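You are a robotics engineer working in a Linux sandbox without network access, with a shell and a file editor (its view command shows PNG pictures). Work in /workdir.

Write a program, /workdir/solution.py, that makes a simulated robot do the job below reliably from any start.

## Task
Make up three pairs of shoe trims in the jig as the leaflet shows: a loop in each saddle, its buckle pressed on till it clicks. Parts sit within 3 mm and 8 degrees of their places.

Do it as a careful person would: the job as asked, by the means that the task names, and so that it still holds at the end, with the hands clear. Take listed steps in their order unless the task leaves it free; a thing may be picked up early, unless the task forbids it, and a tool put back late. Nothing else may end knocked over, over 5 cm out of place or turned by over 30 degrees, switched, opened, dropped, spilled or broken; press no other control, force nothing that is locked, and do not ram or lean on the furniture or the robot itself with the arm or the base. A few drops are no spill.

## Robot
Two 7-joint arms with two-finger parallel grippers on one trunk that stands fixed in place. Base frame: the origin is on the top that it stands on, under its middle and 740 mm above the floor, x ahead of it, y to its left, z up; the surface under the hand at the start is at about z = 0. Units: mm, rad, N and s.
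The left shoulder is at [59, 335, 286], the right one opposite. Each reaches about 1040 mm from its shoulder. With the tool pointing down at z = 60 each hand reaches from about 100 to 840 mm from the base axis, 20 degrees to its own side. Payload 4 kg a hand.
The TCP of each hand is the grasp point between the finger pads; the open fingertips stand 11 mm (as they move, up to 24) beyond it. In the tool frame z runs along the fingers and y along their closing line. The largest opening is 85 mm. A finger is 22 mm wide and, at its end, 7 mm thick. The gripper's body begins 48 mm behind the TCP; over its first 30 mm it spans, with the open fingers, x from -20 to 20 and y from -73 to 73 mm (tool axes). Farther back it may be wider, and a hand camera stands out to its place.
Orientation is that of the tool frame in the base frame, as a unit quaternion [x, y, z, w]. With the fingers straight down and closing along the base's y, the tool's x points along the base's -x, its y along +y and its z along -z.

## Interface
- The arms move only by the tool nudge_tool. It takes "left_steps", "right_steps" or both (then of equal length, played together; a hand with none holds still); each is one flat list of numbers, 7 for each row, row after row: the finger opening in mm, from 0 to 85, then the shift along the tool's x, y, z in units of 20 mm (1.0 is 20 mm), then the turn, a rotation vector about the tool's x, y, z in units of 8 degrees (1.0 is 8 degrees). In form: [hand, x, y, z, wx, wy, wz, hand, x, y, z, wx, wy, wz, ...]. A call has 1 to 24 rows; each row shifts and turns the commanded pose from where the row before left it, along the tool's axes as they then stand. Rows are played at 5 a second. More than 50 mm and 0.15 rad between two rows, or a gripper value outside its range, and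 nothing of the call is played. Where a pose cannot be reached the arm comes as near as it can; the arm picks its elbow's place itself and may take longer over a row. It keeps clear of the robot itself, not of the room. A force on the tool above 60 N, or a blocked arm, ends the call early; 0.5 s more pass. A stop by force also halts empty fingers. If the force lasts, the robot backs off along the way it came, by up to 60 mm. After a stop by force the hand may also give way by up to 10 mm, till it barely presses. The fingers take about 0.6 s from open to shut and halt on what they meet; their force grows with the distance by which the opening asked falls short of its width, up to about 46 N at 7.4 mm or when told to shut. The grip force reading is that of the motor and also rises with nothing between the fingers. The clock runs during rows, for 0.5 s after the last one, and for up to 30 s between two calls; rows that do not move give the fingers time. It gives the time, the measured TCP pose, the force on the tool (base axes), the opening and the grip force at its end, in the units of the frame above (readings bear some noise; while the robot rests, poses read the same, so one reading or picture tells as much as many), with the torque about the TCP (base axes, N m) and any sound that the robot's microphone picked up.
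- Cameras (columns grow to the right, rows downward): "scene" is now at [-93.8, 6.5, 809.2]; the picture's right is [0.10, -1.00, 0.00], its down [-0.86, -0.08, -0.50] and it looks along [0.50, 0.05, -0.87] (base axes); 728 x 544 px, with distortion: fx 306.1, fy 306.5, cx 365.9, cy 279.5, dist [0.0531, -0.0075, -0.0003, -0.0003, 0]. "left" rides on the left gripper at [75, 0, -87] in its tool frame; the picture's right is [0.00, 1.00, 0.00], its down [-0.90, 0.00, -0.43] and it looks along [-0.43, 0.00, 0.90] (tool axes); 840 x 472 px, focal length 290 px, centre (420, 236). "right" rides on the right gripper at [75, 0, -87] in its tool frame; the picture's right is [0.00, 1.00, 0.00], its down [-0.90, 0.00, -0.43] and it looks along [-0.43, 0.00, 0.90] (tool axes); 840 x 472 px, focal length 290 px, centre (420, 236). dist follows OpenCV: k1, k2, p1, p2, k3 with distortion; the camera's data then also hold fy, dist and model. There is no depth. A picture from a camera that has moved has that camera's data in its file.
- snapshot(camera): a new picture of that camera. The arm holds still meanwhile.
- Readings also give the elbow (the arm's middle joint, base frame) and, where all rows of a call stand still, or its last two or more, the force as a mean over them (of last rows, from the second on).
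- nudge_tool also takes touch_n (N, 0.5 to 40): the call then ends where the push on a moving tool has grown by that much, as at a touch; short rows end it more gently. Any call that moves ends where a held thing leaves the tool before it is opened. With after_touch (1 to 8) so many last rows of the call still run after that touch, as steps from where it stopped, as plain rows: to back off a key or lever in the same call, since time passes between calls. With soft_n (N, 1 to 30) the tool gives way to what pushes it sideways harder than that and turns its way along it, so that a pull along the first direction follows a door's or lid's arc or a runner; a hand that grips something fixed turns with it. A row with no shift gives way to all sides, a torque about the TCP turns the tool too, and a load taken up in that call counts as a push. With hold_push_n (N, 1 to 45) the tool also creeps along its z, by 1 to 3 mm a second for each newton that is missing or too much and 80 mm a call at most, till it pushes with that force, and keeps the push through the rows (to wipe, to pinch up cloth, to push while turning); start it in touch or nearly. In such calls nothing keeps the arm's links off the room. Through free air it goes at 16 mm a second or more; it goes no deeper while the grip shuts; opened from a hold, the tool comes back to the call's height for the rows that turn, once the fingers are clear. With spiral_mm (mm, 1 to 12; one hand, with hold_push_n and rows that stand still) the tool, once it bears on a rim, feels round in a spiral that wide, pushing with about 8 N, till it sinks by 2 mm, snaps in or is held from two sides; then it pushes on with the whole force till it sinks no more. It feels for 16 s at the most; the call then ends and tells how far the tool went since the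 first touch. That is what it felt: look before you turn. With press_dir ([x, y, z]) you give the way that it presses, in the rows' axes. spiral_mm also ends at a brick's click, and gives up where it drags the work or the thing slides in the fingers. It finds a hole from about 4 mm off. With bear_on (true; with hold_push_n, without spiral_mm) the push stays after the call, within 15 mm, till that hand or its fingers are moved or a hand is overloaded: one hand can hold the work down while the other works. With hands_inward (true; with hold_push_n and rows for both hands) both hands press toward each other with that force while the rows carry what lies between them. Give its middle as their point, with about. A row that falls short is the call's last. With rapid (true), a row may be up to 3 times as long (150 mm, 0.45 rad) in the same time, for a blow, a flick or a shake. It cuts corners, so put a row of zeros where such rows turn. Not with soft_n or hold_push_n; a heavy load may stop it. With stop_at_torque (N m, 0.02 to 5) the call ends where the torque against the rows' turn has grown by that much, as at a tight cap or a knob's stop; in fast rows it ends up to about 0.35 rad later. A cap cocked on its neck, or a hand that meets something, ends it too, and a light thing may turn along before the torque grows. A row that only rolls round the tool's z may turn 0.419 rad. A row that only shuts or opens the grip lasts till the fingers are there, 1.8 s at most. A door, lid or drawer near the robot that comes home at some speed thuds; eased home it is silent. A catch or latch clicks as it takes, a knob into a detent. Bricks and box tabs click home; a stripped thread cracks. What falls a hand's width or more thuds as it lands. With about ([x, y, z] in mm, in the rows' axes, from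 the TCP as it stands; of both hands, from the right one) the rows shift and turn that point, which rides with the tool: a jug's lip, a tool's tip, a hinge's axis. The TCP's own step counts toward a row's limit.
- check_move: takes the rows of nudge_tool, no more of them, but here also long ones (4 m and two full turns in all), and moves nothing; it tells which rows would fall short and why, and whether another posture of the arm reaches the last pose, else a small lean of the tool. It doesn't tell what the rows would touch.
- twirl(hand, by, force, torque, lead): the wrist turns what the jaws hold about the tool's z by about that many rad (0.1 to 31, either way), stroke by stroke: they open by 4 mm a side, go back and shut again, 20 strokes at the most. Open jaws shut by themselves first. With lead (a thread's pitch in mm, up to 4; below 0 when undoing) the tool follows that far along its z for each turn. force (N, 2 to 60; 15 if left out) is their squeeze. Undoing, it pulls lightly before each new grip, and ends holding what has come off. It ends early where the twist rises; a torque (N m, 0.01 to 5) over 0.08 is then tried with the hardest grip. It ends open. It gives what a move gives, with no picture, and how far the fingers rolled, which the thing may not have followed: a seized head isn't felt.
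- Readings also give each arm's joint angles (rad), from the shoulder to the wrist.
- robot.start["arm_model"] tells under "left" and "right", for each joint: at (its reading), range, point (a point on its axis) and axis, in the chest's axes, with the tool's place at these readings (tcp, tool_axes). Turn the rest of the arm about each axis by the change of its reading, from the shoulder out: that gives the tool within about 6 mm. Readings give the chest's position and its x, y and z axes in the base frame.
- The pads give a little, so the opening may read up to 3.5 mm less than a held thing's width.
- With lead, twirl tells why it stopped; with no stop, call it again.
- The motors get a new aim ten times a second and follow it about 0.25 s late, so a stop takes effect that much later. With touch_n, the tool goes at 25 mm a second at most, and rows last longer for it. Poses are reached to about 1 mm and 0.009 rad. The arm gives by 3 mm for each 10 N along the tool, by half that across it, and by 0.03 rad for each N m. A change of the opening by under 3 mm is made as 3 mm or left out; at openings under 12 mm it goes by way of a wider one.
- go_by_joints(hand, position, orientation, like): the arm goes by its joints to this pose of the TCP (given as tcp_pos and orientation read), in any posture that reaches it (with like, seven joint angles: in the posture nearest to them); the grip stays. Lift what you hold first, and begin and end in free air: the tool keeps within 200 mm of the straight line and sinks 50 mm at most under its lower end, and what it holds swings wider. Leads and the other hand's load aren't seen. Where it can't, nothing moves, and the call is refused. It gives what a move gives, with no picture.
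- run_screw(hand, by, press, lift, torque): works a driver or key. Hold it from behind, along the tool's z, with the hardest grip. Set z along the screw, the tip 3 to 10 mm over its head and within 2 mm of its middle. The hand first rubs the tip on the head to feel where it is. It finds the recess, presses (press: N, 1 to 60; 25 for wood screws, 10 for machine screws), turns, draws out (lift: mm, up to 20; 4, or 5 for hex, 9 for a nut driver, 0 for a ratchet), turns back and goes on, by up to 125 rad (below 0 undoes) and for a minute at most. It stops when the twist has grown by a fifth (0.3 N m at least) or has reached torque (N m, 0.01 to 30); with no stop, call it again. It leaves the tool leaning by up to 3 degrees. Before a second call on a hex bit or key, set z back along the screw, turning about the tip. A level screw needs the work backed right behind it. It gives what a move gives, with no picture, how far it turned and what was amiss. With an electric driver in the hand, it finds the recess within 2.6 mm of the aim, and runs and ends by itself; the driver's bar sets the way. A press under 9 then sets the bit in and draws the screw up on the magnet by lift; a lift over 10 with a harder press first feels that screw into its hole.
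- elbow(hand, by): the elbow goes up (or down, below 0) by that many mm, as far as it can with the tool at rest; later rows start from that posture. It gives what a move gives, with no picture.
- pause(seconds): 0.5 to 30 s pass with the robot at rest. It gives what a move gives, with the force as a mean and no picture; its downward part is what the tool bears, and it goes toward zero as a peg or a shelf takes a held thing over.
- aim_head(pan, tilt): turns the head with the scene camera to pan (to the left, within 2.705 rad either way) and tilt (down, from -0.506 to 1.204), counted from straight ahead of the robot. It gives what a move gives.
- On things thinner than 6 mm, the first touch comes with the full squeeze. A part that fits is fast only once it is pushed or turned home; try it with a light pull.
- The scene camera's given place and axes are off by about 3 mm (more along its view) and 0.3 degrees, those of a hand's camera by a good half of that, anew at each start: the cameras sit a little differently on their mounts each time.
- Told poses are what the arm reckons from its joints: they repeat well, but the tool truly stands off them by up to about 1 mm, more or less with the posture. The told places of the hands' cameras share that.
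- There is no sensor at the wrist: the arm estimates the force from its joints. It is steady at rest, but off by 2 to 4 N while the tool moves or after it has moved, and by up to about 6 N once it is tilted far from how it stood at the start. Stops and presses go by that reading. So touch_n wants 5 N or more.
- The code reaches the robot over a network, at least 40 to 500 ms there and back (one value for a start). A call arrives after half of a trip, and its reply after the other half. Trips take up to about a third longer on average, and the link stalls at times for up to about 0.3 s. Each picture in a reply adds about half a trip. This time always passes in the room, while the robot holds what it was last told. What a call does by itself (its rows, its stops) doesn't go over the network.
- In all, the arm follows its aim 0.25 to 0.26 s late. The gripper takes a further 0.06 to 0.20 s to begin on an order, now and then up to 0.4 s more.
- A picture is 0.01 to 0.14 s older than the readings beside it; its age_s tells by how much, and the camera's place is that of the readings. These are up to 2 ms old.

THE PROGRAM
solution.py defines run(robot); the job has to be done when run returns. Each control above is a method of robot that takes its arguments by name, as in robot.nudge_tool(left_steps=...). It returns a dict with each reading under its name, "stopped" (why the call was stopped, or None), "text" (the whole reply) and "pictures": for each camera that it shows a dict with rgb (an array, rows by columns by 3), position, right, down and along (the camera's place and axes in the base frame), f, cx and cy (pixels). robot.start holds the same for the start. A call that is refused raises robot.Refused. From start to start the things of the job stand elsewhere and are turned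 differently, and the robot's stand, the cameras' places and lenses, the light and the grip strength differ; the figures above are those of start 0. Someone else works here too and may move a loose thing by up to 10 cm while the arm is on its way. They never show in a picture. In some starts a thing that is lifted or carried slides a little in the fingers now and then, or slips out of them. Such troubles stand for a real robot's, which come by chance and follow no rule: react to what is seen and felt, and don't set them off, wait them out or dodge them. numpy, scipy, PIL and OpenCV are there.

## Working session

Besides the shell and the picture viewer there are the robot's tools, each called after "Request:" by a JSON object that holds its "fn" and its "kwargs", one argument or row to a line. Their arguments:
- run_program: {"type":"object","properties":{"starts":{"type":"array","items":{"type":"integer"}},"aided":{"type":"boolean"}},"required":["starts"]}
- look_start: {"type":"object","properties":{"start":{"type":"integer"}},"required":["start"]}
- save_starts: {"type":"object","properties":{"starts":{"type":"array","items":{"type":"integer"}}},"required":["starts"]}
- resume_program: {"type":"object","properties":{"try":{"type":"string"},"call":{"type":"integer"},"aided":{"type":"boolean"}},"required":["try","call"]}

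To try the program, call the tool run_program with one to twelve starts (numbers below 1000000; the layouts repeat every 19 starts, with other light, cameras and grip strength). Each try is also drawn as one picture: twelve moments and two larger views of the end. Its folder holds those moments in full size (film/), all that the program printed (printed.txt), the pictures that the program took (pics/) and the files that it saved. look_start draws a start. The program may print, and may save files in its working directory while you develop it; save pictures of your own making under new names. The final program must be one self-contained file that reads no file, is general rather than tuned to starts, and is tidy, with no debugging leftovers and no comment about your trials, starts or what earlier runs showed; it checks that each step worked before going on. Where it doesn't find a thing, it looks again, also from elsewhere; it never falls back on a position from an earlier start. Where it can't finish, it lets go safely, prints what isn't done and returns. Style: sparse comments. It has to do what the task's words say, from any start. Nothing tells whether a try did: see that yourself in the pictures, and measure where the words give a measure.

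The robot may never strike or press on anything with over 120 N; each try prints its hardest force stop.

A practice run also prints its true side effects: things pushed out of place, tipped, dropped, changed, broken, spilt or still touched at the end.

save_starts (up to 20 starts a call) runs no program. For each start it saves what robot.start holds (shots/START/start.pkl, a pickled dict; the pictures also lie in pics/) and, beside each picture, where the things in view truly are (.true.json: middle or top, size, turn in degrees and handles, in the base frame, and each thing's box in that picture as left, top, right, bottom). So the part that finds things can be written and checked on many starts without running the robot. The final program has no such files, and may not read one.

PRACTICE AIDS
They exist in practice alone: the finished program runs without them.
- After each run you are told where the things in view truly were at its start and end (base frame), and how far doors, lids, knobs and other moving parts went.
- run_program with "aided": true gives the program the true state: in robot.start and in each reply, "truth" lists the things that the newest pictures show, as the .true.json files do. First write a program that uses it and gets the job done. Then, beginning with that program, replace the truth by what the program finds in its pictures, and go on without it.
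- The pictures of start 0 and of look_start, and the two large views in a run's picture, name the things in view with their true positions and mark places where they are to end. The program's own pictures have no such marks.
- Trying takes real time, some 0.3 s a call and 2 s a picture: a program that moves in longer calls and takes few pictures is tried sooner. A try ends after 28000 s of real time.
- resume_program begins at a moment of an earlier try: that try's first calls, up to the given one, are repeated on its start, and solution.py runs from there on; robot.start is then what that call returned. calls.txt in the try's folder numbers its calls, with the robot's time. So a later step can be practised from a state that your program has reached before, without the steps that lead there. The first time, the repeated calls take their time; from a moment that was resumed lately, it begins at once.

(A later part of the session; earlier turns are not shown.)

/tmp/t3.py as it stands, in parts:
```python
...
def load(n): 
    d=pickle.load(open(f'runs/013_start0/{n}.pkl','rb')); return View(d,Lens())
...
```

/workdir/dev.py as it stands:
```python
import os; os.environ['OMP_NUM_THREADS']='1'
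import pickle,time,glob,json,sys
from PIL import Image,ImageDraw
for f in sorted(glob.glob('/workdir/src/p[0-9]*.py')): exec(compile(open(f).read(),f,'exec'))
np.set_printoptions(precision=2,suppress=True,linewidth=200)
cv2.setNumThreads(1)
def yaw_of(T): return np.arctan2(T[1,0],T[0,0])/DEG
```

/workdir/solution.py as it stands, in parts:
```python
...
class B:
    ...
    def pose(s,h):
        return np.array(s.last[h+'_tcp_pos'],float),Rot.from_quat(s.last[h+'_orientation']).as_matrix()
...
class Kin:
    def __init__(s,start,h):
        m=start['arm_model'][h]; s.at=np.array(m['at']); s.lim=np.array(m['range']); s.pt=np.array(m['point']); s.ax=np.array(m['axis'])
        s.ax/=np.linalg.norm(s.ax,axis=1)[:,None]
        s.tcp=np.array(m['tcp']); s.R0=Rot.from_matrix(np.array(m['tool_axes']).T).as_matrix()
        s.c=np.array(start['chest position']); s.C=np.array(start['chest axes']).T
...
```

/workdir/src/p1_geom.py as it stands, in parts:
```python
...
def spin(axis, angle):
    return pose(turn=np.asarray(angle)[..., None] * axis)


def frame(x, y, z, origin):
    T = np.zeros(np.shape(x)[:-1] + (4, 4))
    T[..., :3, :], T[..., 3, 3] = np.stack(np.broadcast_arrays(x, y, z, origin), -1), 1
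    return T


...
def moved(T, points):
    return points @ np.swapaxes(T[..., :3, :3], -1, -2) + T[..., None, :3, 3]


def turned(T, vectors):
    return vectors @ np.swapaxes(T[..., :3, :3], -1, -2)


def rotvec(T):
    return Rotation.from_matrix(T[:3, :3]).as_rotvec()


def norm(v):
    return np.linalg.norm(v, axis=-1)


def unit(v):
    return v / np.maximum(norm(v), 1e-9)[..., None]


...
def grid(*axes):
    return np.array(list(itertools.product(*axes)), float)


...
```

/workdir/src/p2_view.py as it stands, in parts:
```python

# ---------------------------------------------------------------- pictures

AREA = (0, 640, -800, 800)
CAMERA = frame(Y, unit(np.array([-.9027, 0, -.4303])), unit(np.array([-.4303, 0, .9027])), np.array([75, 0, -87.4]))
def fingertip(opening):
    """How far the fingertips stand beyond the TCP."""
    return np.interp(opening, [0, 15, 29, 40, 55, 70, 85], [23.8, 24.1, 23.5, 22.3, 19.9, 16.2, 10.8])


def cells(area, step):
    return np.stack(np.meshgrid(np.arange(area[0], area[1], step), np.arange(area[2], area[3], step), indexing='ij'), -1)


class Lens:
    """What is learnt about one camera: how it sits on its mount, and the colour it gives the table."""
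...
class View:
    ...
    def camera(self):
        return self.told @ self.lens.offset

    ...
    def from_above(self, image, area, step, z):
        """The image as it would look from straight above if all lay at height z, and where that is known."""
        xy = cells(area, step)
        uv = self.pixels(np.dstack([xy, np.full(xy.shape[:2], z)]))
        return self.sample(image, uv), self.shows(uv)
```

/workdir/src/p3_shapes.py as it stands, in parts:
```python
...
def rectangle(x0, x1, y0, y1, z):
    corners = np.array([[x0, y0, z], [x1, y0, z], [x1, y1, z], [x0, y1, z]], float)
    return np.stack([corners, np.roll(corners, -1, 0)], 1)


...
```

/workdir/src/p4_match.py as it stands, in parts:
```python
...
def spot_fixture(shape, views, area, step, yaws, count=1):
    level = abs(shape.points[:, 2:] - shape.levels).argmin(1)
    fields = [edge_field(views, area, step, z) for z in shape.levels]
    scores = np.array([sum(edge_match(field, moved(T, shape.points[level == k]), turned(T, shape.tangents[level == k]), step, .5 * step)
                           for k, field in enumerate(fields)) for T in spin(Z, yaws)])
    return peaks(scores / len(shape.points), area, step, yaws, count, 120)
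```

View /workdir/v/a.png

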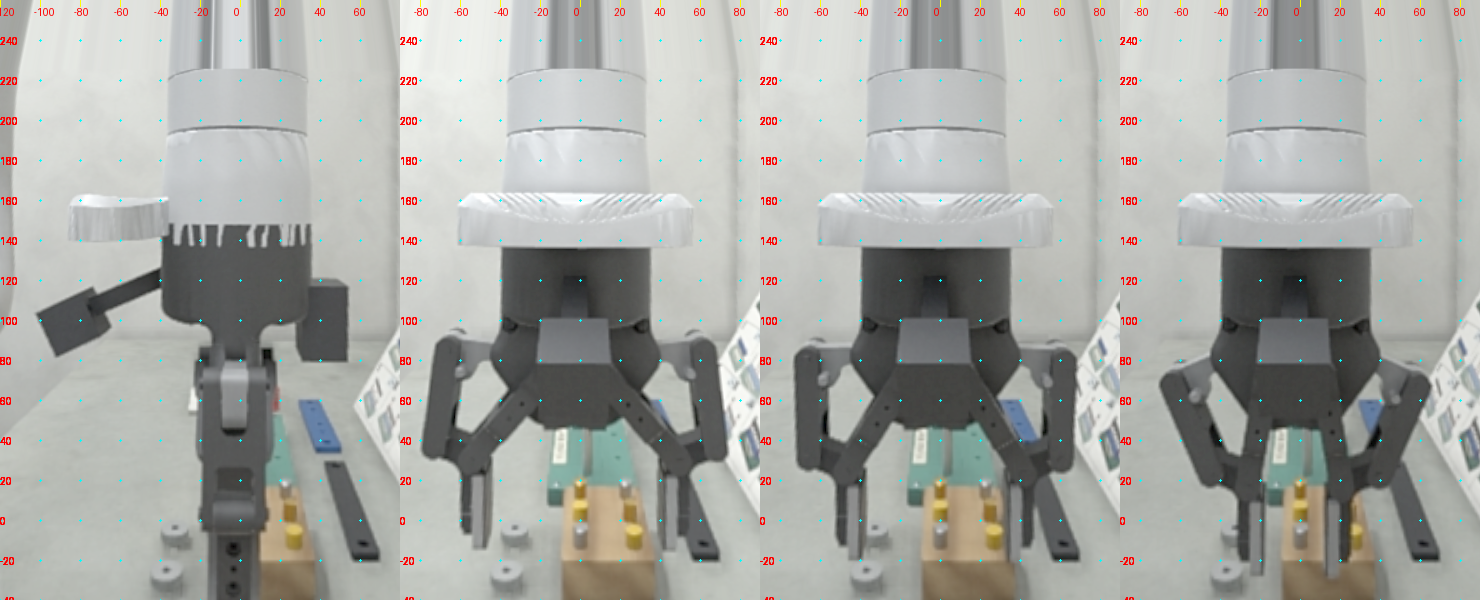

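```bash
cd /workdir/src && sed -i 's/^AREA = .*/AREA = (-120, 680, -820, 820)/' p2_view.py && cat > p5_room.py <<'E'


# ---------------------------------------------------------------- keeping clear

def ring(radius, z):
    angle = np.arange(8) * np.pi / 4
    return np.stack([radius * np.cos(angle), radius * np.sin(angle), np.full(8, z)], 1)


def fingers(opening):
    """Points on the two fingers, in the tool frame."""
    one = np.concatenate([grid((-11, -5.5, 0, 5.5, 11), (0, 3.5, 7), (0,)), grid((-11, 11), (0, 7), (-5, -12, -20, -29)),
                          grid((-8, 0, 8), (13,), (-5, -12, -20, -29)), grid((-18, 0, 18), (2, 20), (-38,)),
                          grid((-13, 13), (33,), (-42,))]) + [0, opening / 2, fingertip(opening)]
    return np.concatenate([one, one * [1, -1, 1]])


HAND_BODY = np.concatenate([grid((-20, 20), (-35, 0, 35), (-48,)), grid((-14, 14), (-73, 73), (-55, -90)),
                            grid((63, 92), (-16, 16), (-83,)), grid((102,), (-16, 16), (-105,)),
                            grid((-57,), (-20, 20), (-80, -120)), grid((50, 85), (-52, 0, 52), (-140,)),
                            ring(40, -100), ring(40, -150), ring(44, -200), ring(46, -255), ring(48, -310)])


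def disc(radius):
    return cv2.getStructuringElement(cv2.MORPH_ELLIPSE, (2 * radius + 1,) * 2)


def index(points):
    i = np.clip(np.round(points[..., 0] - AREA[0]), 0, AREA[1] - AREA[0] - 1)
    j = np.clip(np.round(points[..., 1] - AREA[2]), 0, AREA[3] - AREA[2] - 1)
    return i.astype(int), j.astype(int)


def gap(heights, points):
    """How far the lowest of these points is above what lies under it."""
    return (points[..., 2] - heights[index(points)]).min(-1)


def robot_heights():
    xy = cells(AREA, 1)
    heights = np.zeros(xy.shape[:2], 'f4')
    heights[norm(xy) < 48] = 100
    heights[(xy[..., 0] < -15) & (abs(xy[..., 1]) < 30)] = 900
    heights[norm(abs(xy - [60, 0]) - [0, 330]) < 48] = 340
    return heights


def leaflet_heights(view, beyond):
    """The leaflets are the white things behind the jig; they lean back from their lower edges."""
    area, step = (beyond, AREA[1], AREA[2], AREA[3]), 4
    top, known = view.from_above(view.rgb / view.lens.table, area, step, 0)
    white = ((top.min(2) > 1.22) & (top.max(2) < 1.3 * top.min(2)) & known).astype('u1')
    white = cv2.morphologyEx(white, cv2.MORPH_CLOSE, np.ones((5, 5), 'u1'))
    white = cv2.morphologyEx(white, cv2.MORPH_OPEN, np.ones((3, 5), 'u1'))
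    front = np.where(white.any(0), beyond + step * white.argmax(0), AREA[1] - 30).repeat(step)
    return np.clip(2.2 * (np.arange(AREA[0], AREA[1])[:, None] - front + 8), 0, 275).astype('f4')


def stamp_fixture(heights, shape, T):
    for low, high in shape.boxes[np.argsort(shape.boxes[:, 1, 2])]:
        corners = moved(T, rectangle(low[0], high[0], low[1], high[1], 0)[:, 0])
        corners = np.round((corners[:, 1::-1] - [AREA[2], AREA[0]]) * 16).astype('i4')
        cv2.fillConvexPoly(heights, corners, float(high[2]), shift=4)
E
cat > p6_arm.py <<'E'


# ---------------------------------------------------------------- arms

UPPER_ARM, FOREARM, HAND_LENGTH = 420.8, 314.4, 309.5
SWIVELS = np.array([0, 15, -15, 32, -32]) * DEG


def zyz(R, sign):
    """Angles about z, y and z that make up these rotations, with the middle one of the given sign."""
    return (np.arctan2(sign * R[..., 1, 2], sign * R[..., 0, 2]), sign * np.arccos(np.clip(R[..., 2, 2], -1, 1)),
            np.arctan2(sign * R[..., 2, 1], -sign * R[..., 2, 0]))


class Arm:
    def __init__(self, robot, name):
        self.robot, self.name, self.lens = robot, name, Lens()
        self.side = 1 if name == 'left' else -1
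        self.shoulder = np.array([60, 330 * self.side, 286])
        self.signs = np.array([-self.side, 1, self.side, 1, self.side, 1, self.side])
        self.limits = np.array(robot.start['arm_model'][name]['range'])
        self.reading, self.sounds = robot.start, []
        self.aim, self.opening = self.tool, min(85, self.width)

    @property
    def tool(self):
        return pose(self.reading[f'{self.name}_tcp_pos'], Rotation.from_quat(self.reading[f'{self.name}_orientation']).as_rotvec())

    @property
    def joints(self):
        return np.array(self.reading[f'{self.name}_joint angles'])

    @property
    def width(self):
        return self.reading[f'{self.name}_grip_width']

    def tool_at(self, joints):
        a = np.moveaxis(joints * self.signs, -1, 0)
        return (pose(self.shoulder) @ spin(Z, a[0]) @ spin(Y, a[1]) @ pose(Z * UPPER_ARM, a[2][..., None] * Z) @ spin(Y, a[3])
                @ pose(Z * FOREARM, a[4][..., None] * Z) @ spin(Y, a[5]) @ pose(Z * HAND_LENGTH, (a[6] + np.pi)[..., None] * Z))

    def postures(self, tools):
        """Ten postures for each tool pose, with a cost for each that is infinite where it is out of reach."""
        tools = tools[..., None, :, :]
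        wrist = tools[..., :3, 3] - HAND_LENGTH * tools[..., :3, 2] - self.shoulder
        bend = np.arccos(np.clip((dot(wrist, wrist) - UPPER_ARM ** 2 - FOREARM ** 2) / (2 * UPPER_ARM * FOREARM), -1, 1))
        lean = np.arccos(unit(wrist)[..., 2]) - np.arctan2(FOREARM * np.sin(bend), UPPER_ARM + FOREARM * np.cos(bend))
        swivel = np.tile(SWIVELS, 2)
        upper = spin(unit(wrist), swivel) @ spin(Z, np.arctan2(wrist[..., 1], wrist[..., 0])) @ spin(Y, lean)
        hand = inv(upper @ spin(Y, bend)) @ tools @ spin(Z, np.pi)
        q = np.stack(np.broadcast_arrays(*zyz(upper, np.where(upper[..., 2, 0] > 0, -1, 1)), bend,
                                         *zyz(hand, np.repeat([1, -1], len(SWIVELS)))), -1) * self.signs
        room = np.minimum(q - self.limits[:, 0], self.limits[:, 1] - q)
        awkward = np.hypot(np.sin(np.minimum(abs(q[..., 5]), 1)), .5 * np.cos(q[..., 4]))
        cost = (abs(swivel) + abs(q[..., 2]) + 4 * np.maximum(0, .3 - room[..., [4, 5, 6]]).sum(-1)
                + 4 * np.maximum(0, .1 - room[..., 3]) + 5 * np.maximum(0, .4 - awkward))
        return q, np.where((room > [.1, .1, .1, .025, .1, .1, .1]).all(-1) & (bend > .4) & (abs(q[..., 0]) < 2.2), cost, np.inf)

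    def travel(self, joints):
        return abs(joints - self.joints).max(-1)

    def note(self, reading):
        self.reading = reading
        if reading.get('heard'):
            self.sounds.append(str(reading['heard']))
        if reading['stopped']:
            self.aim = self.tool
        return not reading['stopped']

    def route(self, goal, clear):
        """Postures by which the joints can get to the goal while the hand stays clear, or None."""
        def free(a, b, leaving=False):
            n = int(abs(b - a).max() / .025) + 2
            tools = self.tool_at(a + (b - a) * np.linspace(0, 1, n)[:, None])
            ok = clear(tools)
            if leaving:
                ok |= (norm(tools[:, :3, 3] - tools[0, :3, 3]) < 50) & (np.cumsum(ok) == 0) & (tools[:, 2, 3] > tools[0, 2, 3] - 2)
            return ok.all()

        start = self.joints
        if free(start, goal, True):
            return [goal]
        tools = self.tool_at(start + (goal - start) * np.array([[.5], [.2], [.8], [0], [1]]))
        shifts = grid((0, -70, -140, 70), (0,), (30, 90, 180, 280))
        vias = (pose(shifts[np.argsort(norm(shifts))])[:, None] @ tools).reshape(-1, 4, 4)
        q, cost = self.postures(vias[clear(vias)])
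        cost = cost + abs(q - start).max(-1) + abs(q - goal).max(-1)
        for via, costs in zip(q, cost):
            if costs.min() < np.inf and free(start, via[costs.argmin()], True) and free(via[costs.argmin()], goal):
                return [via[costs.argmin()], goal]
        return None

    def swing(self, goal, clear):
        """Go to this posture through free air. False if there is no way or the move was cut short."""
        for q in self.route(goal, clear) or ():
            T = self.tool_at(q)
            try:
                reading = self.robot.go_by_joints(hand=self.name, position=T[:3, 3].tolist(), like=q.tolist(),
                                                  orientation=Rotation.from_matrix(T[:3, :3]).as_quat().tolist())
            except self.robot.Refused:
                return False
            self.aim = T
            if not self.note(reading) or norm(self.tool[:3, 3] - T[:3, 3]) > 5:
                return False
            if q is goal:
                return True
        return False

    def rows(self, target, step):
        change = inv(self.aim) @ target
        shift, turn = change[:3, 3], rotvec(change)
        n = int(np.clip(np.ceil(max(norm(shift) / step, norm(turn) / .1)), 1, 24))
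        shifts = turned(spin(-turn, np.arange(n) / n), shift[None] / n)[:, 0]
        return np.column_stack([np.full(n, self.opening), shifts / 20, np.tile(turn / n / (8 * DEG), (n, 1))]).ravel().tolist()

    def slide(self, target, step=20, **options):
        """Go to this pose in a straight line. False if the move was cut short."""
        reading = self.robot.nudge_tool(**{f'{self.name}_steps': self.rows(target, step)}, **options)
        self.aim = target
        return self.note(reading)

    def can_slide(self, target):
        return 'fall short' not in self.robot.check_move(**{f'{self.name}_steps': self.rows(target, 10)})['text']

    def stay(self, rows, **options):
        return self.note(self.robot.nudge_tool(**{f'{self.name}_steps': [float(self.opening), 0, 0, 0, 0, 0, 0] * rows}, **options))

    def grip(self, opening):
        self.opening = opening
        return self.stay(3)

    def view(self):
        return View(self.robot.snapshot(camera=self.name)['pictures'][self.name], self.lens, self.width)
E
cat > /workdir/collect.py <<'E'


import pickle
def table_colour(view, area):
    top, known = view.from_above(view.rgb, area, 4, 0)
    return np.median(top[known], 0)

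class Job:
    def __init__(self, robot):
        self.robot = robot
        self.arms = [Arm(robot, 'left'), Arm(robot, 'right')]
        self.active = None
        scene = View(robot.start['pictures']['scene'], Lens())
        scene.lens.table = table_colour(scene, (100, 450, -500, 500))
        self.jig = spot_fixture(JIG, [scene], (60, 600, -650, 650), 2, np.arange(-45, 46, 3) * DEG)[0][1]
        self.heights = np.maximum(robot_heights(), leaflet_heights(scene, self.jig[0, 3] + 90))
        self.wide = cv2.dilate(self.heights, disc(12))

    def clear(self, arm):
        points = np.concatenate([fingers(arm.opening)[::3], HAND_BODY])
        floor = np.maximum(self.wide + 12, 70)
        return lambda tools: gap(floor, moved(tools, points)) > 0

    def reach(self, arm, tools, cost):
        q, c = arm.postures(tools)
        c = c + .5 * arm.travel(q) + np.where(self.clear(arm)(tools), cost, np.inf)[:, None]
        for i in np.argsort(c.min(1))[:8]:
            if c[i].min() < np.inf and arm.swing(q[i, c[i].argmin()], self.clear(arm)):
                return True
            print('no', arm.name, tools[i][:3, 3], c[i].min(), q[i, c[i].argmin()])
        return False

    def park(self, arm):
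        self.reach(arm, pose([210, 590 * arm.side, 300]) @ spin(Z, np.arange(0, 360, 30) * DEG) @ spin(Y, np.pi), 0)

    def use(self, arm):
        if arm is not self.active:
            self.park(next(a for a in self.arms if a is not arm))
        self.active = arm
        return arm

    def look(self, arm, target, distance, seen=(), twist=0):
        g = grid((0, 14, 28), np.arange(0, 360, 45), np.arange(0, 360, 30)) * DEG
        g = g[(g[:, 0] > 0) | (g[:, 1] == 0)]
        rays = pose(target) @ spin(Z, g[:, 1]) @ spin(Y, np.pi - g[:, 0]) @ spin(Z, g[:, 2]) @ pose(-Z * distance)
        tools = rays @ spin(X, -14 * DEG) @ inv(CAMERA)
        cost = .7 * np.arccos(-tools[:, 2, 2]) + g[:, 0]
        for view in seen:
            apart = np.arccos(np.clip(rays[:, :3, 2] @ unit(target - view.camera[:3, 3]), -1, 1))
            cost += 4 * np.exp(-apart / (20 * DEG)) + twist * np.maximum(0, rays[:, :3, 0] @ view.camera[:3, 0]) ** 2
        sight = target + (rays[:, None, :3, 3] - target) * np.linspace(.3, 1, 15)[:, None]
        cost[gap(self.wide, sight) < 0] = np.inf
        if not self.reach(self.use(arm), tools, cost):
            print('cannot look', target); return None
        pic = self.robot.snapshot(camera=arm.name)
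        self.pic = dict(pic['pictures'][arm.name], arm=arm.name, width=arm.width, tool=arm.tool, q=arm.joints, target=target, truth=pic.get('truth'))
        print(arm.name, np.round(target), arm.joints, round(float(norm(arm.tool[:3,3]-arm.aim[:3,3])),1), arm.reading['time'])
        return View(self.pic, arm.lens, arm.width)

def run(robot):
    job = Job(robot); out = dict(jig=job.jig, scene=robot.start['pictures']['scene'], cal=[], survey=[], close=[])
    jx, jy = job.jig[:2, 3]
    things = {}
    def keep(k, v):
        if v is not None:
            out[k].append(job.pic)
            for t in job.pic['truth'] or (): things[(t['name'], tuple(t['centre']))] = t
        return v
    for arm in job.arms[::-1]:
        seen = []
        for k in range(4):
            seen.append(keep('cal', job.look(arm, job.jig[:3, 3] + [0, 0, 25], 210, seen, 2)))
        split = 0 if abs(jy) < 200 else -200
        for k, dy in enumerate((0, 200, 400, -200, -400)):
            if (jy + dy > split) == (arm.side > 0):
                for x in (170, 380)[::1 if k % 2 else -1]:
                    keep('survey', job.look(arm, np.array([x, jy + dy, 10]), 320))
        todo = [t for t in things.values() if t['name'] == 'slotted loop' and (t['centre'][1] > -150) == (arm.side > 0)]
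        if arm.side < 0: todo += [t for t in things.values() if t['name'] == 'pronged buckle'][:2]
        for t in sorted(todo, key=lambda t: -arm.side * t['centre'][1]):
            seen = []
            for k in range(2):
                v = keep('close', job.look(arm, np.array(t['centre']), 185, seen))
                seen += [v] if v else []
    out['things'] = list(things.values())
    pickle.dump(out, open('data.pkl', 'wb'))
E
cd /workdir; cat > /tmp/t4.py <<'E'
exec(open('/workdir/dev.py').read())
class R: start=pickle.load(open('shots/0/start.pkl','rb'))
for n in('left','right'):
    a=Arm(R,n); print((inv(a.tool)@a.tool_at(a.joints)))
    T=pose([300,100*a.side,40],[.1,.2,.7])@spin(Y,np.pi); q,c=a.postures(T); print(np.c_[q,c,abs(a.tool_at(q)-T).max((1,2))])
E
python /tmp/t4.py; cat src/p[1-6]*.py collect.py > solution.py
```

```text
[[  1.     0.     0.   -10.74]
 [ -0.     1.    -0.    -0.99]
 [ -0.     0.     1.     3.4 ]
 [  0.     0.     0.     1.  ]]
[[ 0.66  0.64  0.    2.05 -0.19  0.65  1.94  0.    0.  ]
 [ 0.96  0.68  0.42  2.05 -0.55  0.74  2.3   0.68  0.  ]
 [ 0.36  0.68 -0.42  2.05  0.22  0.66  1.53  0.68  0.  ]
 [ 1.21  0.8   0.82  2.05 -0.84  0.92  2.6   1.38  0.  ]
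 [ 0.1   0.8  -0.82  2.05  0.61  0.77  1.13  1.38  0.  ]
 [ 0.66  0.64  0.    2.05  2.95 -0.65 -1.2   0.8   0.  ]
 [ 0.96  0.68  0.42  2.05  2.59 -0.74 -0.84  0.68  0.  ]
 [ 0.36  0.68 -0.42  2.05 -2.92 -0.66 -1.61  1.35  0.  ]
 [ 1.21  0.8   0.82  2.05  2.3  -0.92 -0.54  1.38  0.  ]
 [ 0.1   0.8  -0.82  2.05 -2.53 -0.77 -2.01  1.38  0.  ]]
[[  1.     0.     0.   -14.61]
 [ -0.     1.    -0.     1.31]
 [ -0.     0.     1.     8.78]
 [  0.     0.     0.     1.  ]]
[[ 0.63  0.63 -0.    2.08 -0.26  0.61 -2.84  0.35  0.  ]
 [ 0.32  0.67 -0.43  2.08  0.18  0.6   3.     inf  0.  ]
 [ 0.93  0.67  0.43  2.08 -0.62  0.72 -2.47  0.69  0.  ]
 [ 0.06  0.79 -0.83  2.08  0.61  0.72  2.57  1.39  0.  ]
 [ 1.19  0.79  0.83  2.08 -0.9   0.92 -2.19  1.39  0.  ]
 [ 0.63  0.63 -0.    2.08  2.88 -0.61  0.3   0.52  0.  ]
 [ 0.32  0.67 -0.43  2.08 -2.96 -0.6  -0.14   inf  0.  ]
 [ 0.93  0.67  0.43  2.08  2.52 -0.72  0.67  0.69  0.  ]
 [ 0.06  0.79 -0.83  2.08 -2.53 -0.72 -0.57  1.39  0.  ]
 [ 1.19  0.79  0.83  2.08  2.24 -0.92  0.95  1.39  0.  ]]
```

Request:
{"fn": "run_program", "kwargs": {
  "starts": [0,13],
  "aided": true
}}

```text
start 0: the program ran to its end; ended at 123 s after 71 calls; force stops 0; side effects: none; picture: runs/014_start0/film.png
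truly, at the start (base frame, mm): slotted loop middle [364.0, 112.0, 21.0], turned -100.0 degrees; slotted loop middle [374.0, 234.0, 15.0], turned -141.0 degrees; slotted loop middle [222.0, -106.0, 12.0], turned 19.0 degrees; slotted loop middle [368.0, 330.0, 6.0], turned 0.0 degrees; slotted loop middle [274.0, 214.0, 24.0], turned 145.0 degrees; slotted loop middle [265.0, 328.0, 6.0], turned -172.0 degrees; pronged buckle middle [203.0, -307.0, 23.0], turned -12.0 degrees; pronged buckle middle [313.0, -204.0, 23.0], turned -11.0 degrees; pronged buckle middle [224.0, -189.0, 23.0], turned -10.0 degrees; pronged buckle middle [302.0, -263.0, 23.0], turned -9.0 degrees; pronged buckle middle [214.0, -248.0, 23.0], turned -8.0 degrees; pronged buckle middle [292.0, -322.0, 23.0], turned -7.0 degrees; leaflet middle [562.0, -81.0, 133.0], turned -100.0 degrees; buckle rest middle [258.0, -255.0, 9.0], turned -100.0 degrees; loop rest middle [285.0, 194.0, 9.0], turned -81.0 degrees; gauge peg middle [355.0, 416.0, 45.0], turned -90.0 degrees
truly, at the end (base frame, mm): slotted loop middle [364.0, 112.0, 21.0], turned -100.0 degrees; slotted loop middle [374.0, 234.0, 15.0], turned -141.0 degrees; slotted loop middle [222.0, -106.0, 12.0], turned 19.0 degrees; slotted loop middle [368.0, 330.0, 6.0], turned 0.0 degrees; slotted loop middle [274.0, 214.0, 24.0], turned 145.0 degrees; slotted loop middle [265.0, 328.0, 6.0], turned -172.0 degrees; pronged buckle middle [203.0, -307.0, 23.0], turned -12.0 degrees; pronged buckle middle [313.0, -204.0, 23.0], turned -11.0 degrees; pronged buckle middle [224.0, -189.0, 23.0], turned -10.0 degrees; pronged buckle middle [302.0, -263.0, 23.0], turned -9.0 degrees; pronged buckle middle [214.0, -248.0, 23.0], turned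 -8.0 degrees; pronged buckle middle [292.0, -322.0, 23.0], turned -7.0 degrees; buckle rest middle [258.0, -255.0, 9.0], turned -100.0 degrees; leather swatch middle [201.0, -650.0, 19.0], turned -90.0 degrees; leather swatch middle [279.0, -650.0, 19.0], turned -90.0 degrees; leather swatch middle [123.0, -650.0, 19.0], turned -90.0 degrees
0.009  1.819  0.213  0.951 -1.129] 0.6 31.1
right [170.   0.  10.] [ 1.19   0.183 -0.031  1.899 -0.035  1.072 -1.208] 0.5 32.8
right [ 170. -200.   10.] [ 1.583 -0.361 -0.026  2.417  0.216  1.1   -1.707] 0.7 35.2
right [ 380. -200.   10.] [ 0.744  0.197  0.023  1.93   0.222  1.065 -1.885] 0.3 38.3
right [ 380. -400.   10.] [ 0.15   0.14   0.014  1.998  0.223  1.04  -1.826] 0.4 40.7
right [ 170. -400.   10.] [ 0.18  -0.236  0.005  2.347  0.166  1.164 -2.344] 0.3 43.3
right [ 203. -307.   23.] [ 0.543  0.246 -0.007  2.45   0.166  0.628 -2.784] 0.7 45.8
right [ 203. -307.   23.] [-0.433  0.349 -0.019  2.386 -0.389  0.771 -1.836] 0.5 49.5
right [ 313. -204.   23.] [ 0.782  0.426  0.021  2.112  0.202  0.757 -2.491] 0.6 53.5
right [ 313. -204.   23.] [ 1.030e-01  3.600e-01 -2.000e-03  2.222e+00 -5.130e-01  7.020e-01
 -1.751e+00] 0.6 56.6
left [312.   0.  25.] [ 0.63   0.422  0.002  1.979 -0.3    0.74   1.686] 0.3 65.4
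left [312.   0.  25.] [ 1.192  0.48  -0.016  1.873  0.463  0.829  2.115] 0.4 68.6
left [312.   0.  25.] [ 0.333  0.436 -0.012  2.217 -0.86   0.71   1.124] 0.4 73.4
left [312.   0.  25.] [ 1.072  0.805  0.026  1.3    0.047  1.452 -1.283] 0.4 81.3
left [170. 200.  10.] [ 1.435 -0.18  -0.075  2.311  0.188  1.112 -2.122] 0.5 84.9
left [380. 200.  10.] [ 0.735  0.199  0.016  1.927  0.218  1.07  -1.873] 0.5 87.7
left [380. 400.  10.] [ 0.166  0.14   0.026  2.002  0.229  1.04  -1.831] 0.6 90.1
left [170. 400.  10.] [ 0.15  -0.236 -0.019  2.349  0.159  1.161 -2.337] 0.6 92.5
left [368. 330.   6.] [ 0.354  0.436 -0.009  2.194  0.337  0.614 -2.224] 0.7 95.2
left [368. 330.   6.] [-0.234  0.497  0.023  2.046 -0.401  0.82  -1.503] 0.6 98.3
left [265. 328.   6.] [ 0.201  0.271  0.01   2.431 -0.003  0.559 -1.48 ] 1.1 100.4
left [265. 328.   6.] [ 0.436  0.314 -0.005  2.429  0.319  0.686 -0.433] 0.5 104.3
left [374. 234.  15.] [ 0.454  0.332 -0.005  2.262  0.215  0.59  -0.365] 0.9 105.7
left [374. 234.  15.] [ 0.08   0.361  0.028  2.22  -0.527  0.616 -1.185] 0.5 109.0
left [274. 214.  24.] [ 0.525  0.19  -0.054  2.421 -0.066  0.541 -1.307] 0.7 111.3
left [274. 214.  24.] [ 1.133  0.349 -0.01   2.374  0.473  0.766 -0.977] 0.7 113.8
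left [364. 112.  21.] [ 0.894  0.326  0.042  2.309  0.365  0.396 -1.18 ] 0.9 115.8
left [364. 112.  21.] [ 1.04   0.546  0.     1.967  0.433  0.927 -0.789] 0.5 118.3
left [ 222. -106.   12.] [ 1.398  0.494 -0.016  2.028  0.335  0.515 -1.175] 0.3 120.5
left [ 222. -106.   12.] [ 1.058  0.667 -0.014  1.623 -0.286  1.011 -0.897] 0.3 123.2

start 13: the program ran to its end; ended at 143 s after 68 calls; force stops 0; side effects: none; picture: runs/014_start13/film.png
truly, at the start (base frame, mm): slotted loop middle [413.0, -313.0, 13.0], turned -107.0 degrees; slotted loop middle [395.0, -124.0, 6.0], turned 108.0 degrees; slotted loop middle [134.0, -398.0, 6.0], turned 7.0 degrees; slotted loop middle [319.0, -190.0, 13.0], turned -1.0 degrees; slotted loop middle [144.0, -114.0, 6.0], turned -124.0 degrees; slotted loop middle [254.0, -120.0, 16.0], turned 83.0 degrees; pronged buckle middle [161.0, -568.0, 23.0], turned -22.0 degrees; pronged buckle middle [287.0, -486.0, 23.0], turned -21.0 degrees; pronged buckle middle [202.0, -455.0, 23.0], turned -20.0 degrees; pronged buckle middle [266.0, -543.0, 23.0], turned -19.0 degrees; pronged buckle middle [181.0, -512.0, 23.0], turned -18.0 degrees; pronged buckle middle [245.0, -599.0, 23.0], turned -17.0 degrees; leather swatch middle [123.0, -950.0, 19.0], turned -90.0 degrees; leaflet middle [575.0, -254.0, 133.0], turned -86.0 degrees; leather swatch middle [201.0, -950.0, 19.0], turned -90.0 degrees; gauge peg middle [355.0, 116.0, 45.0], turned -90.0 degrees
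truly, at the end (base frame, mm): slotted loop middle [413.0, -313.0, 13.0], turned -107.0 degrees; slotted loop middle [395.0, -124.0, 6.0], turned 108.0 degrees; slotted loop middle [134.0, -398.0, 6.0], turned 7.0 degrees; slotted loop middle [319.0, -190.0, 13.0], turned -1.0 degrees; slotted loop middle [144.0, -114.0, 6.0], turned -124.0 degrees; slotted loop middle [254.0, -120.0, 16.0], turned 83.0 degrees; pronged buckle middle [161.0, -568.0, 23.0], turned -22.0 degrees; pronged buckle middle [287.0, -486.0, 23.0], turned -21.0 degrees; pronged buckle middle [202.0, -455.0, 23.0], turned -20.0 degrees; pronged buckle middle [266.0, -543.0, 23.0], turned -19.0 degrees; pronged buckle middle [181.0, -512.0, 23.0], turned -18.0 degrees; pronged buckle middle [245.0, -599.0, 23.0], turned -17.0 degrees; loop rest middle [264.0, -60.0, 9.0], turned -77.0 degrees; gauge peg middle [355.0, 116.0, 45.0], turned -90.0 degrees; wide hole punch middle [305.0, 116.0, 34.0], turned -90.0 degrees; leaflet middle [575.0, -254.0, 133.0], turned -86.0 degrees
-2.72086595]
no right [ 182.57859418 -369.95313557   90.41544063] inf [-0.05188387  0.22033779 -0.          2.65006617  0.25054894  0.45238647
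 -2.80154984]
no right [ 190.09372886 -398.           90.41544063] inf [-0.34083269  0.25711848 -0.          2.57277219  0.13803252  0.50496039
 -2.9280681 ]
no right [ 182.57859418 -426.04686443   90.41544063] inf [-0.62468305  0.27539974 -0.          2.53413946  0.03963372  0.53187337
 -3.07668275]
no right [ 162.04686443 -446.57859418   90.41544063] inf [-0.90727632  0.27377785 -0.          2.53757173 -0.0550139   0.52946788
  3.05193172]
no right [ 134.         -454.09372886   90.41544063] inf [-1.19163738  0.25238115 -0.          2.58276251 -0.15490616  0.49806283
  2.90567361]
no right [ 105.95313557 -446.57859418   90.41544063] inf [-1.48196306  0.21283301 -0.          2.66574925 -0.27093727  0.44197158
  2.7846355 ]
cannot look [ 134. -398.    6.]
right [ 413. -313.   13.] [ 0.293  0.565  0.017  1.874  0.176  0.853 -2.498] 0.3 70.8
right [ 413. -313.   13.] [-0.227  0.661  0.03   1.751 -0.396  1.042 -2.068] 0.6 73.9
right [ 319. -190.   13.] [ 0.799  0.466  0.024  2.084  0.199  0.74  -2.508] 0.4 78.2
right [ 319. -190.   13.] [ 1.470e-01  3.930e-01  2.000e-03  2.218e+00 -5.500e-01  6.580e-01
 -1.758e+00] 0.4 82.0
left [ 310. -302.   25.] [ 1.005  1.047 -0.045  0.716 -0.161  1.388  1.618] 0.7 94.2
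left [ 310. -302.   25.] [ 1.227  0.831 -0.052  1.15   0.213  0.915  2.56 ] 0.4 98.5
left [ 310. -302.   25.] [ 0.93   1.014 -0.005  0.85  -0.414  1.382  0.171] 0.6 107.0
left [ 310. -302.   25.] [1.37  1.063 0.002 0.679 0.318 1.496 0.449] 0.7 110.7
left [ 170. -102.   10.] [ 1.299  0.415 -0.038  1.566  0.028  1.206  0.223] 0.6 114.6
left [ 380. -102.   10.] [ 0.885  0.351 -0.017  1.71  -0.031  0.885  0.168] 0.4 117.3
left [380.  98.  10.] [ 0.681  0.037  0.023  2.119  0.03   0.787 -0.155] 0.4 120.0
left [170.  98.  10.] [ 1.15  -0.332 -0.026  2.403  0.024  0.866 -0.143] 0.3 122.9
left [ 144. -114.    6.] [ 1.312  0.443 -0.01   2.176 -0.127  0.332  0.368] 0.4 126.4
left [ 144. -114.    6.] [ 1.141  0.565  0.003  1.901 -0.48   0.773 -0.278] 0.3 130.2
left [ 254. -120.   16.] [ 1.197e+00  4.710e-01 -2.000e-03  2.056e+00  8.200e-02  4.140e-01
 -2.270e-01] 0.6 133.4
left [ 254. -120.   16.] [ 0.911  0.653 -0.038  1.669 -0.358  0.956 -0.216] 0.2 136.6
left [ 395. -124.    6.] [ 0.885  0.611 -0.023  1.817 -0.035  0.515  0.175] 0.4 139.5
left [ 395. -124.    6.] [ 1.114  0.747 -0.016  1.508  0.428  0.942  0.468] 0.1 142.5
```

```bash
cd /workdir; ls runs; cat runs/015_start13/printed.txt | cut -c1-150
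```

```text
002_start0
003_start0
005_start0
006_start0
007_start0
008_start0
009_start0
010_start0
011_start0
012_start0
013_start0
014_start0
014_start13cat: runs/015_start13/printed.txt: No such file or directory
```

```bash
cd /workdir && python - <<'E'
s=open('collect.py').read()
s=s.replace("import pickle\n","import pickle,builtins\ndef print(*a): builtins.print(*a,file=open('log.txt','a'))\n")
s=s.replace("""        g = grid((0, 14, 28), np.arange(0, 360, 45), np.arange(0, 360, 30)) * DEG
""","""        g = grid(np.array([0, 14, 28, 40]) * DEG, np.arange(0, 360, 30) * DEG, np.arange(0, 360, 30) * DEG, (1, 1.3))
""").replace("pose(-Z * distance)","pose(-Z * distance * g[:, 3:])").replace("+ g[:, 0]\n","+ g[:, 0] + 5 * (g[:, 3] - 1)\n")
open('collect.py','w').write(s)
E
cat src/p[1-6]*.py collect.py > solution.py
```

```text
(no output)
```

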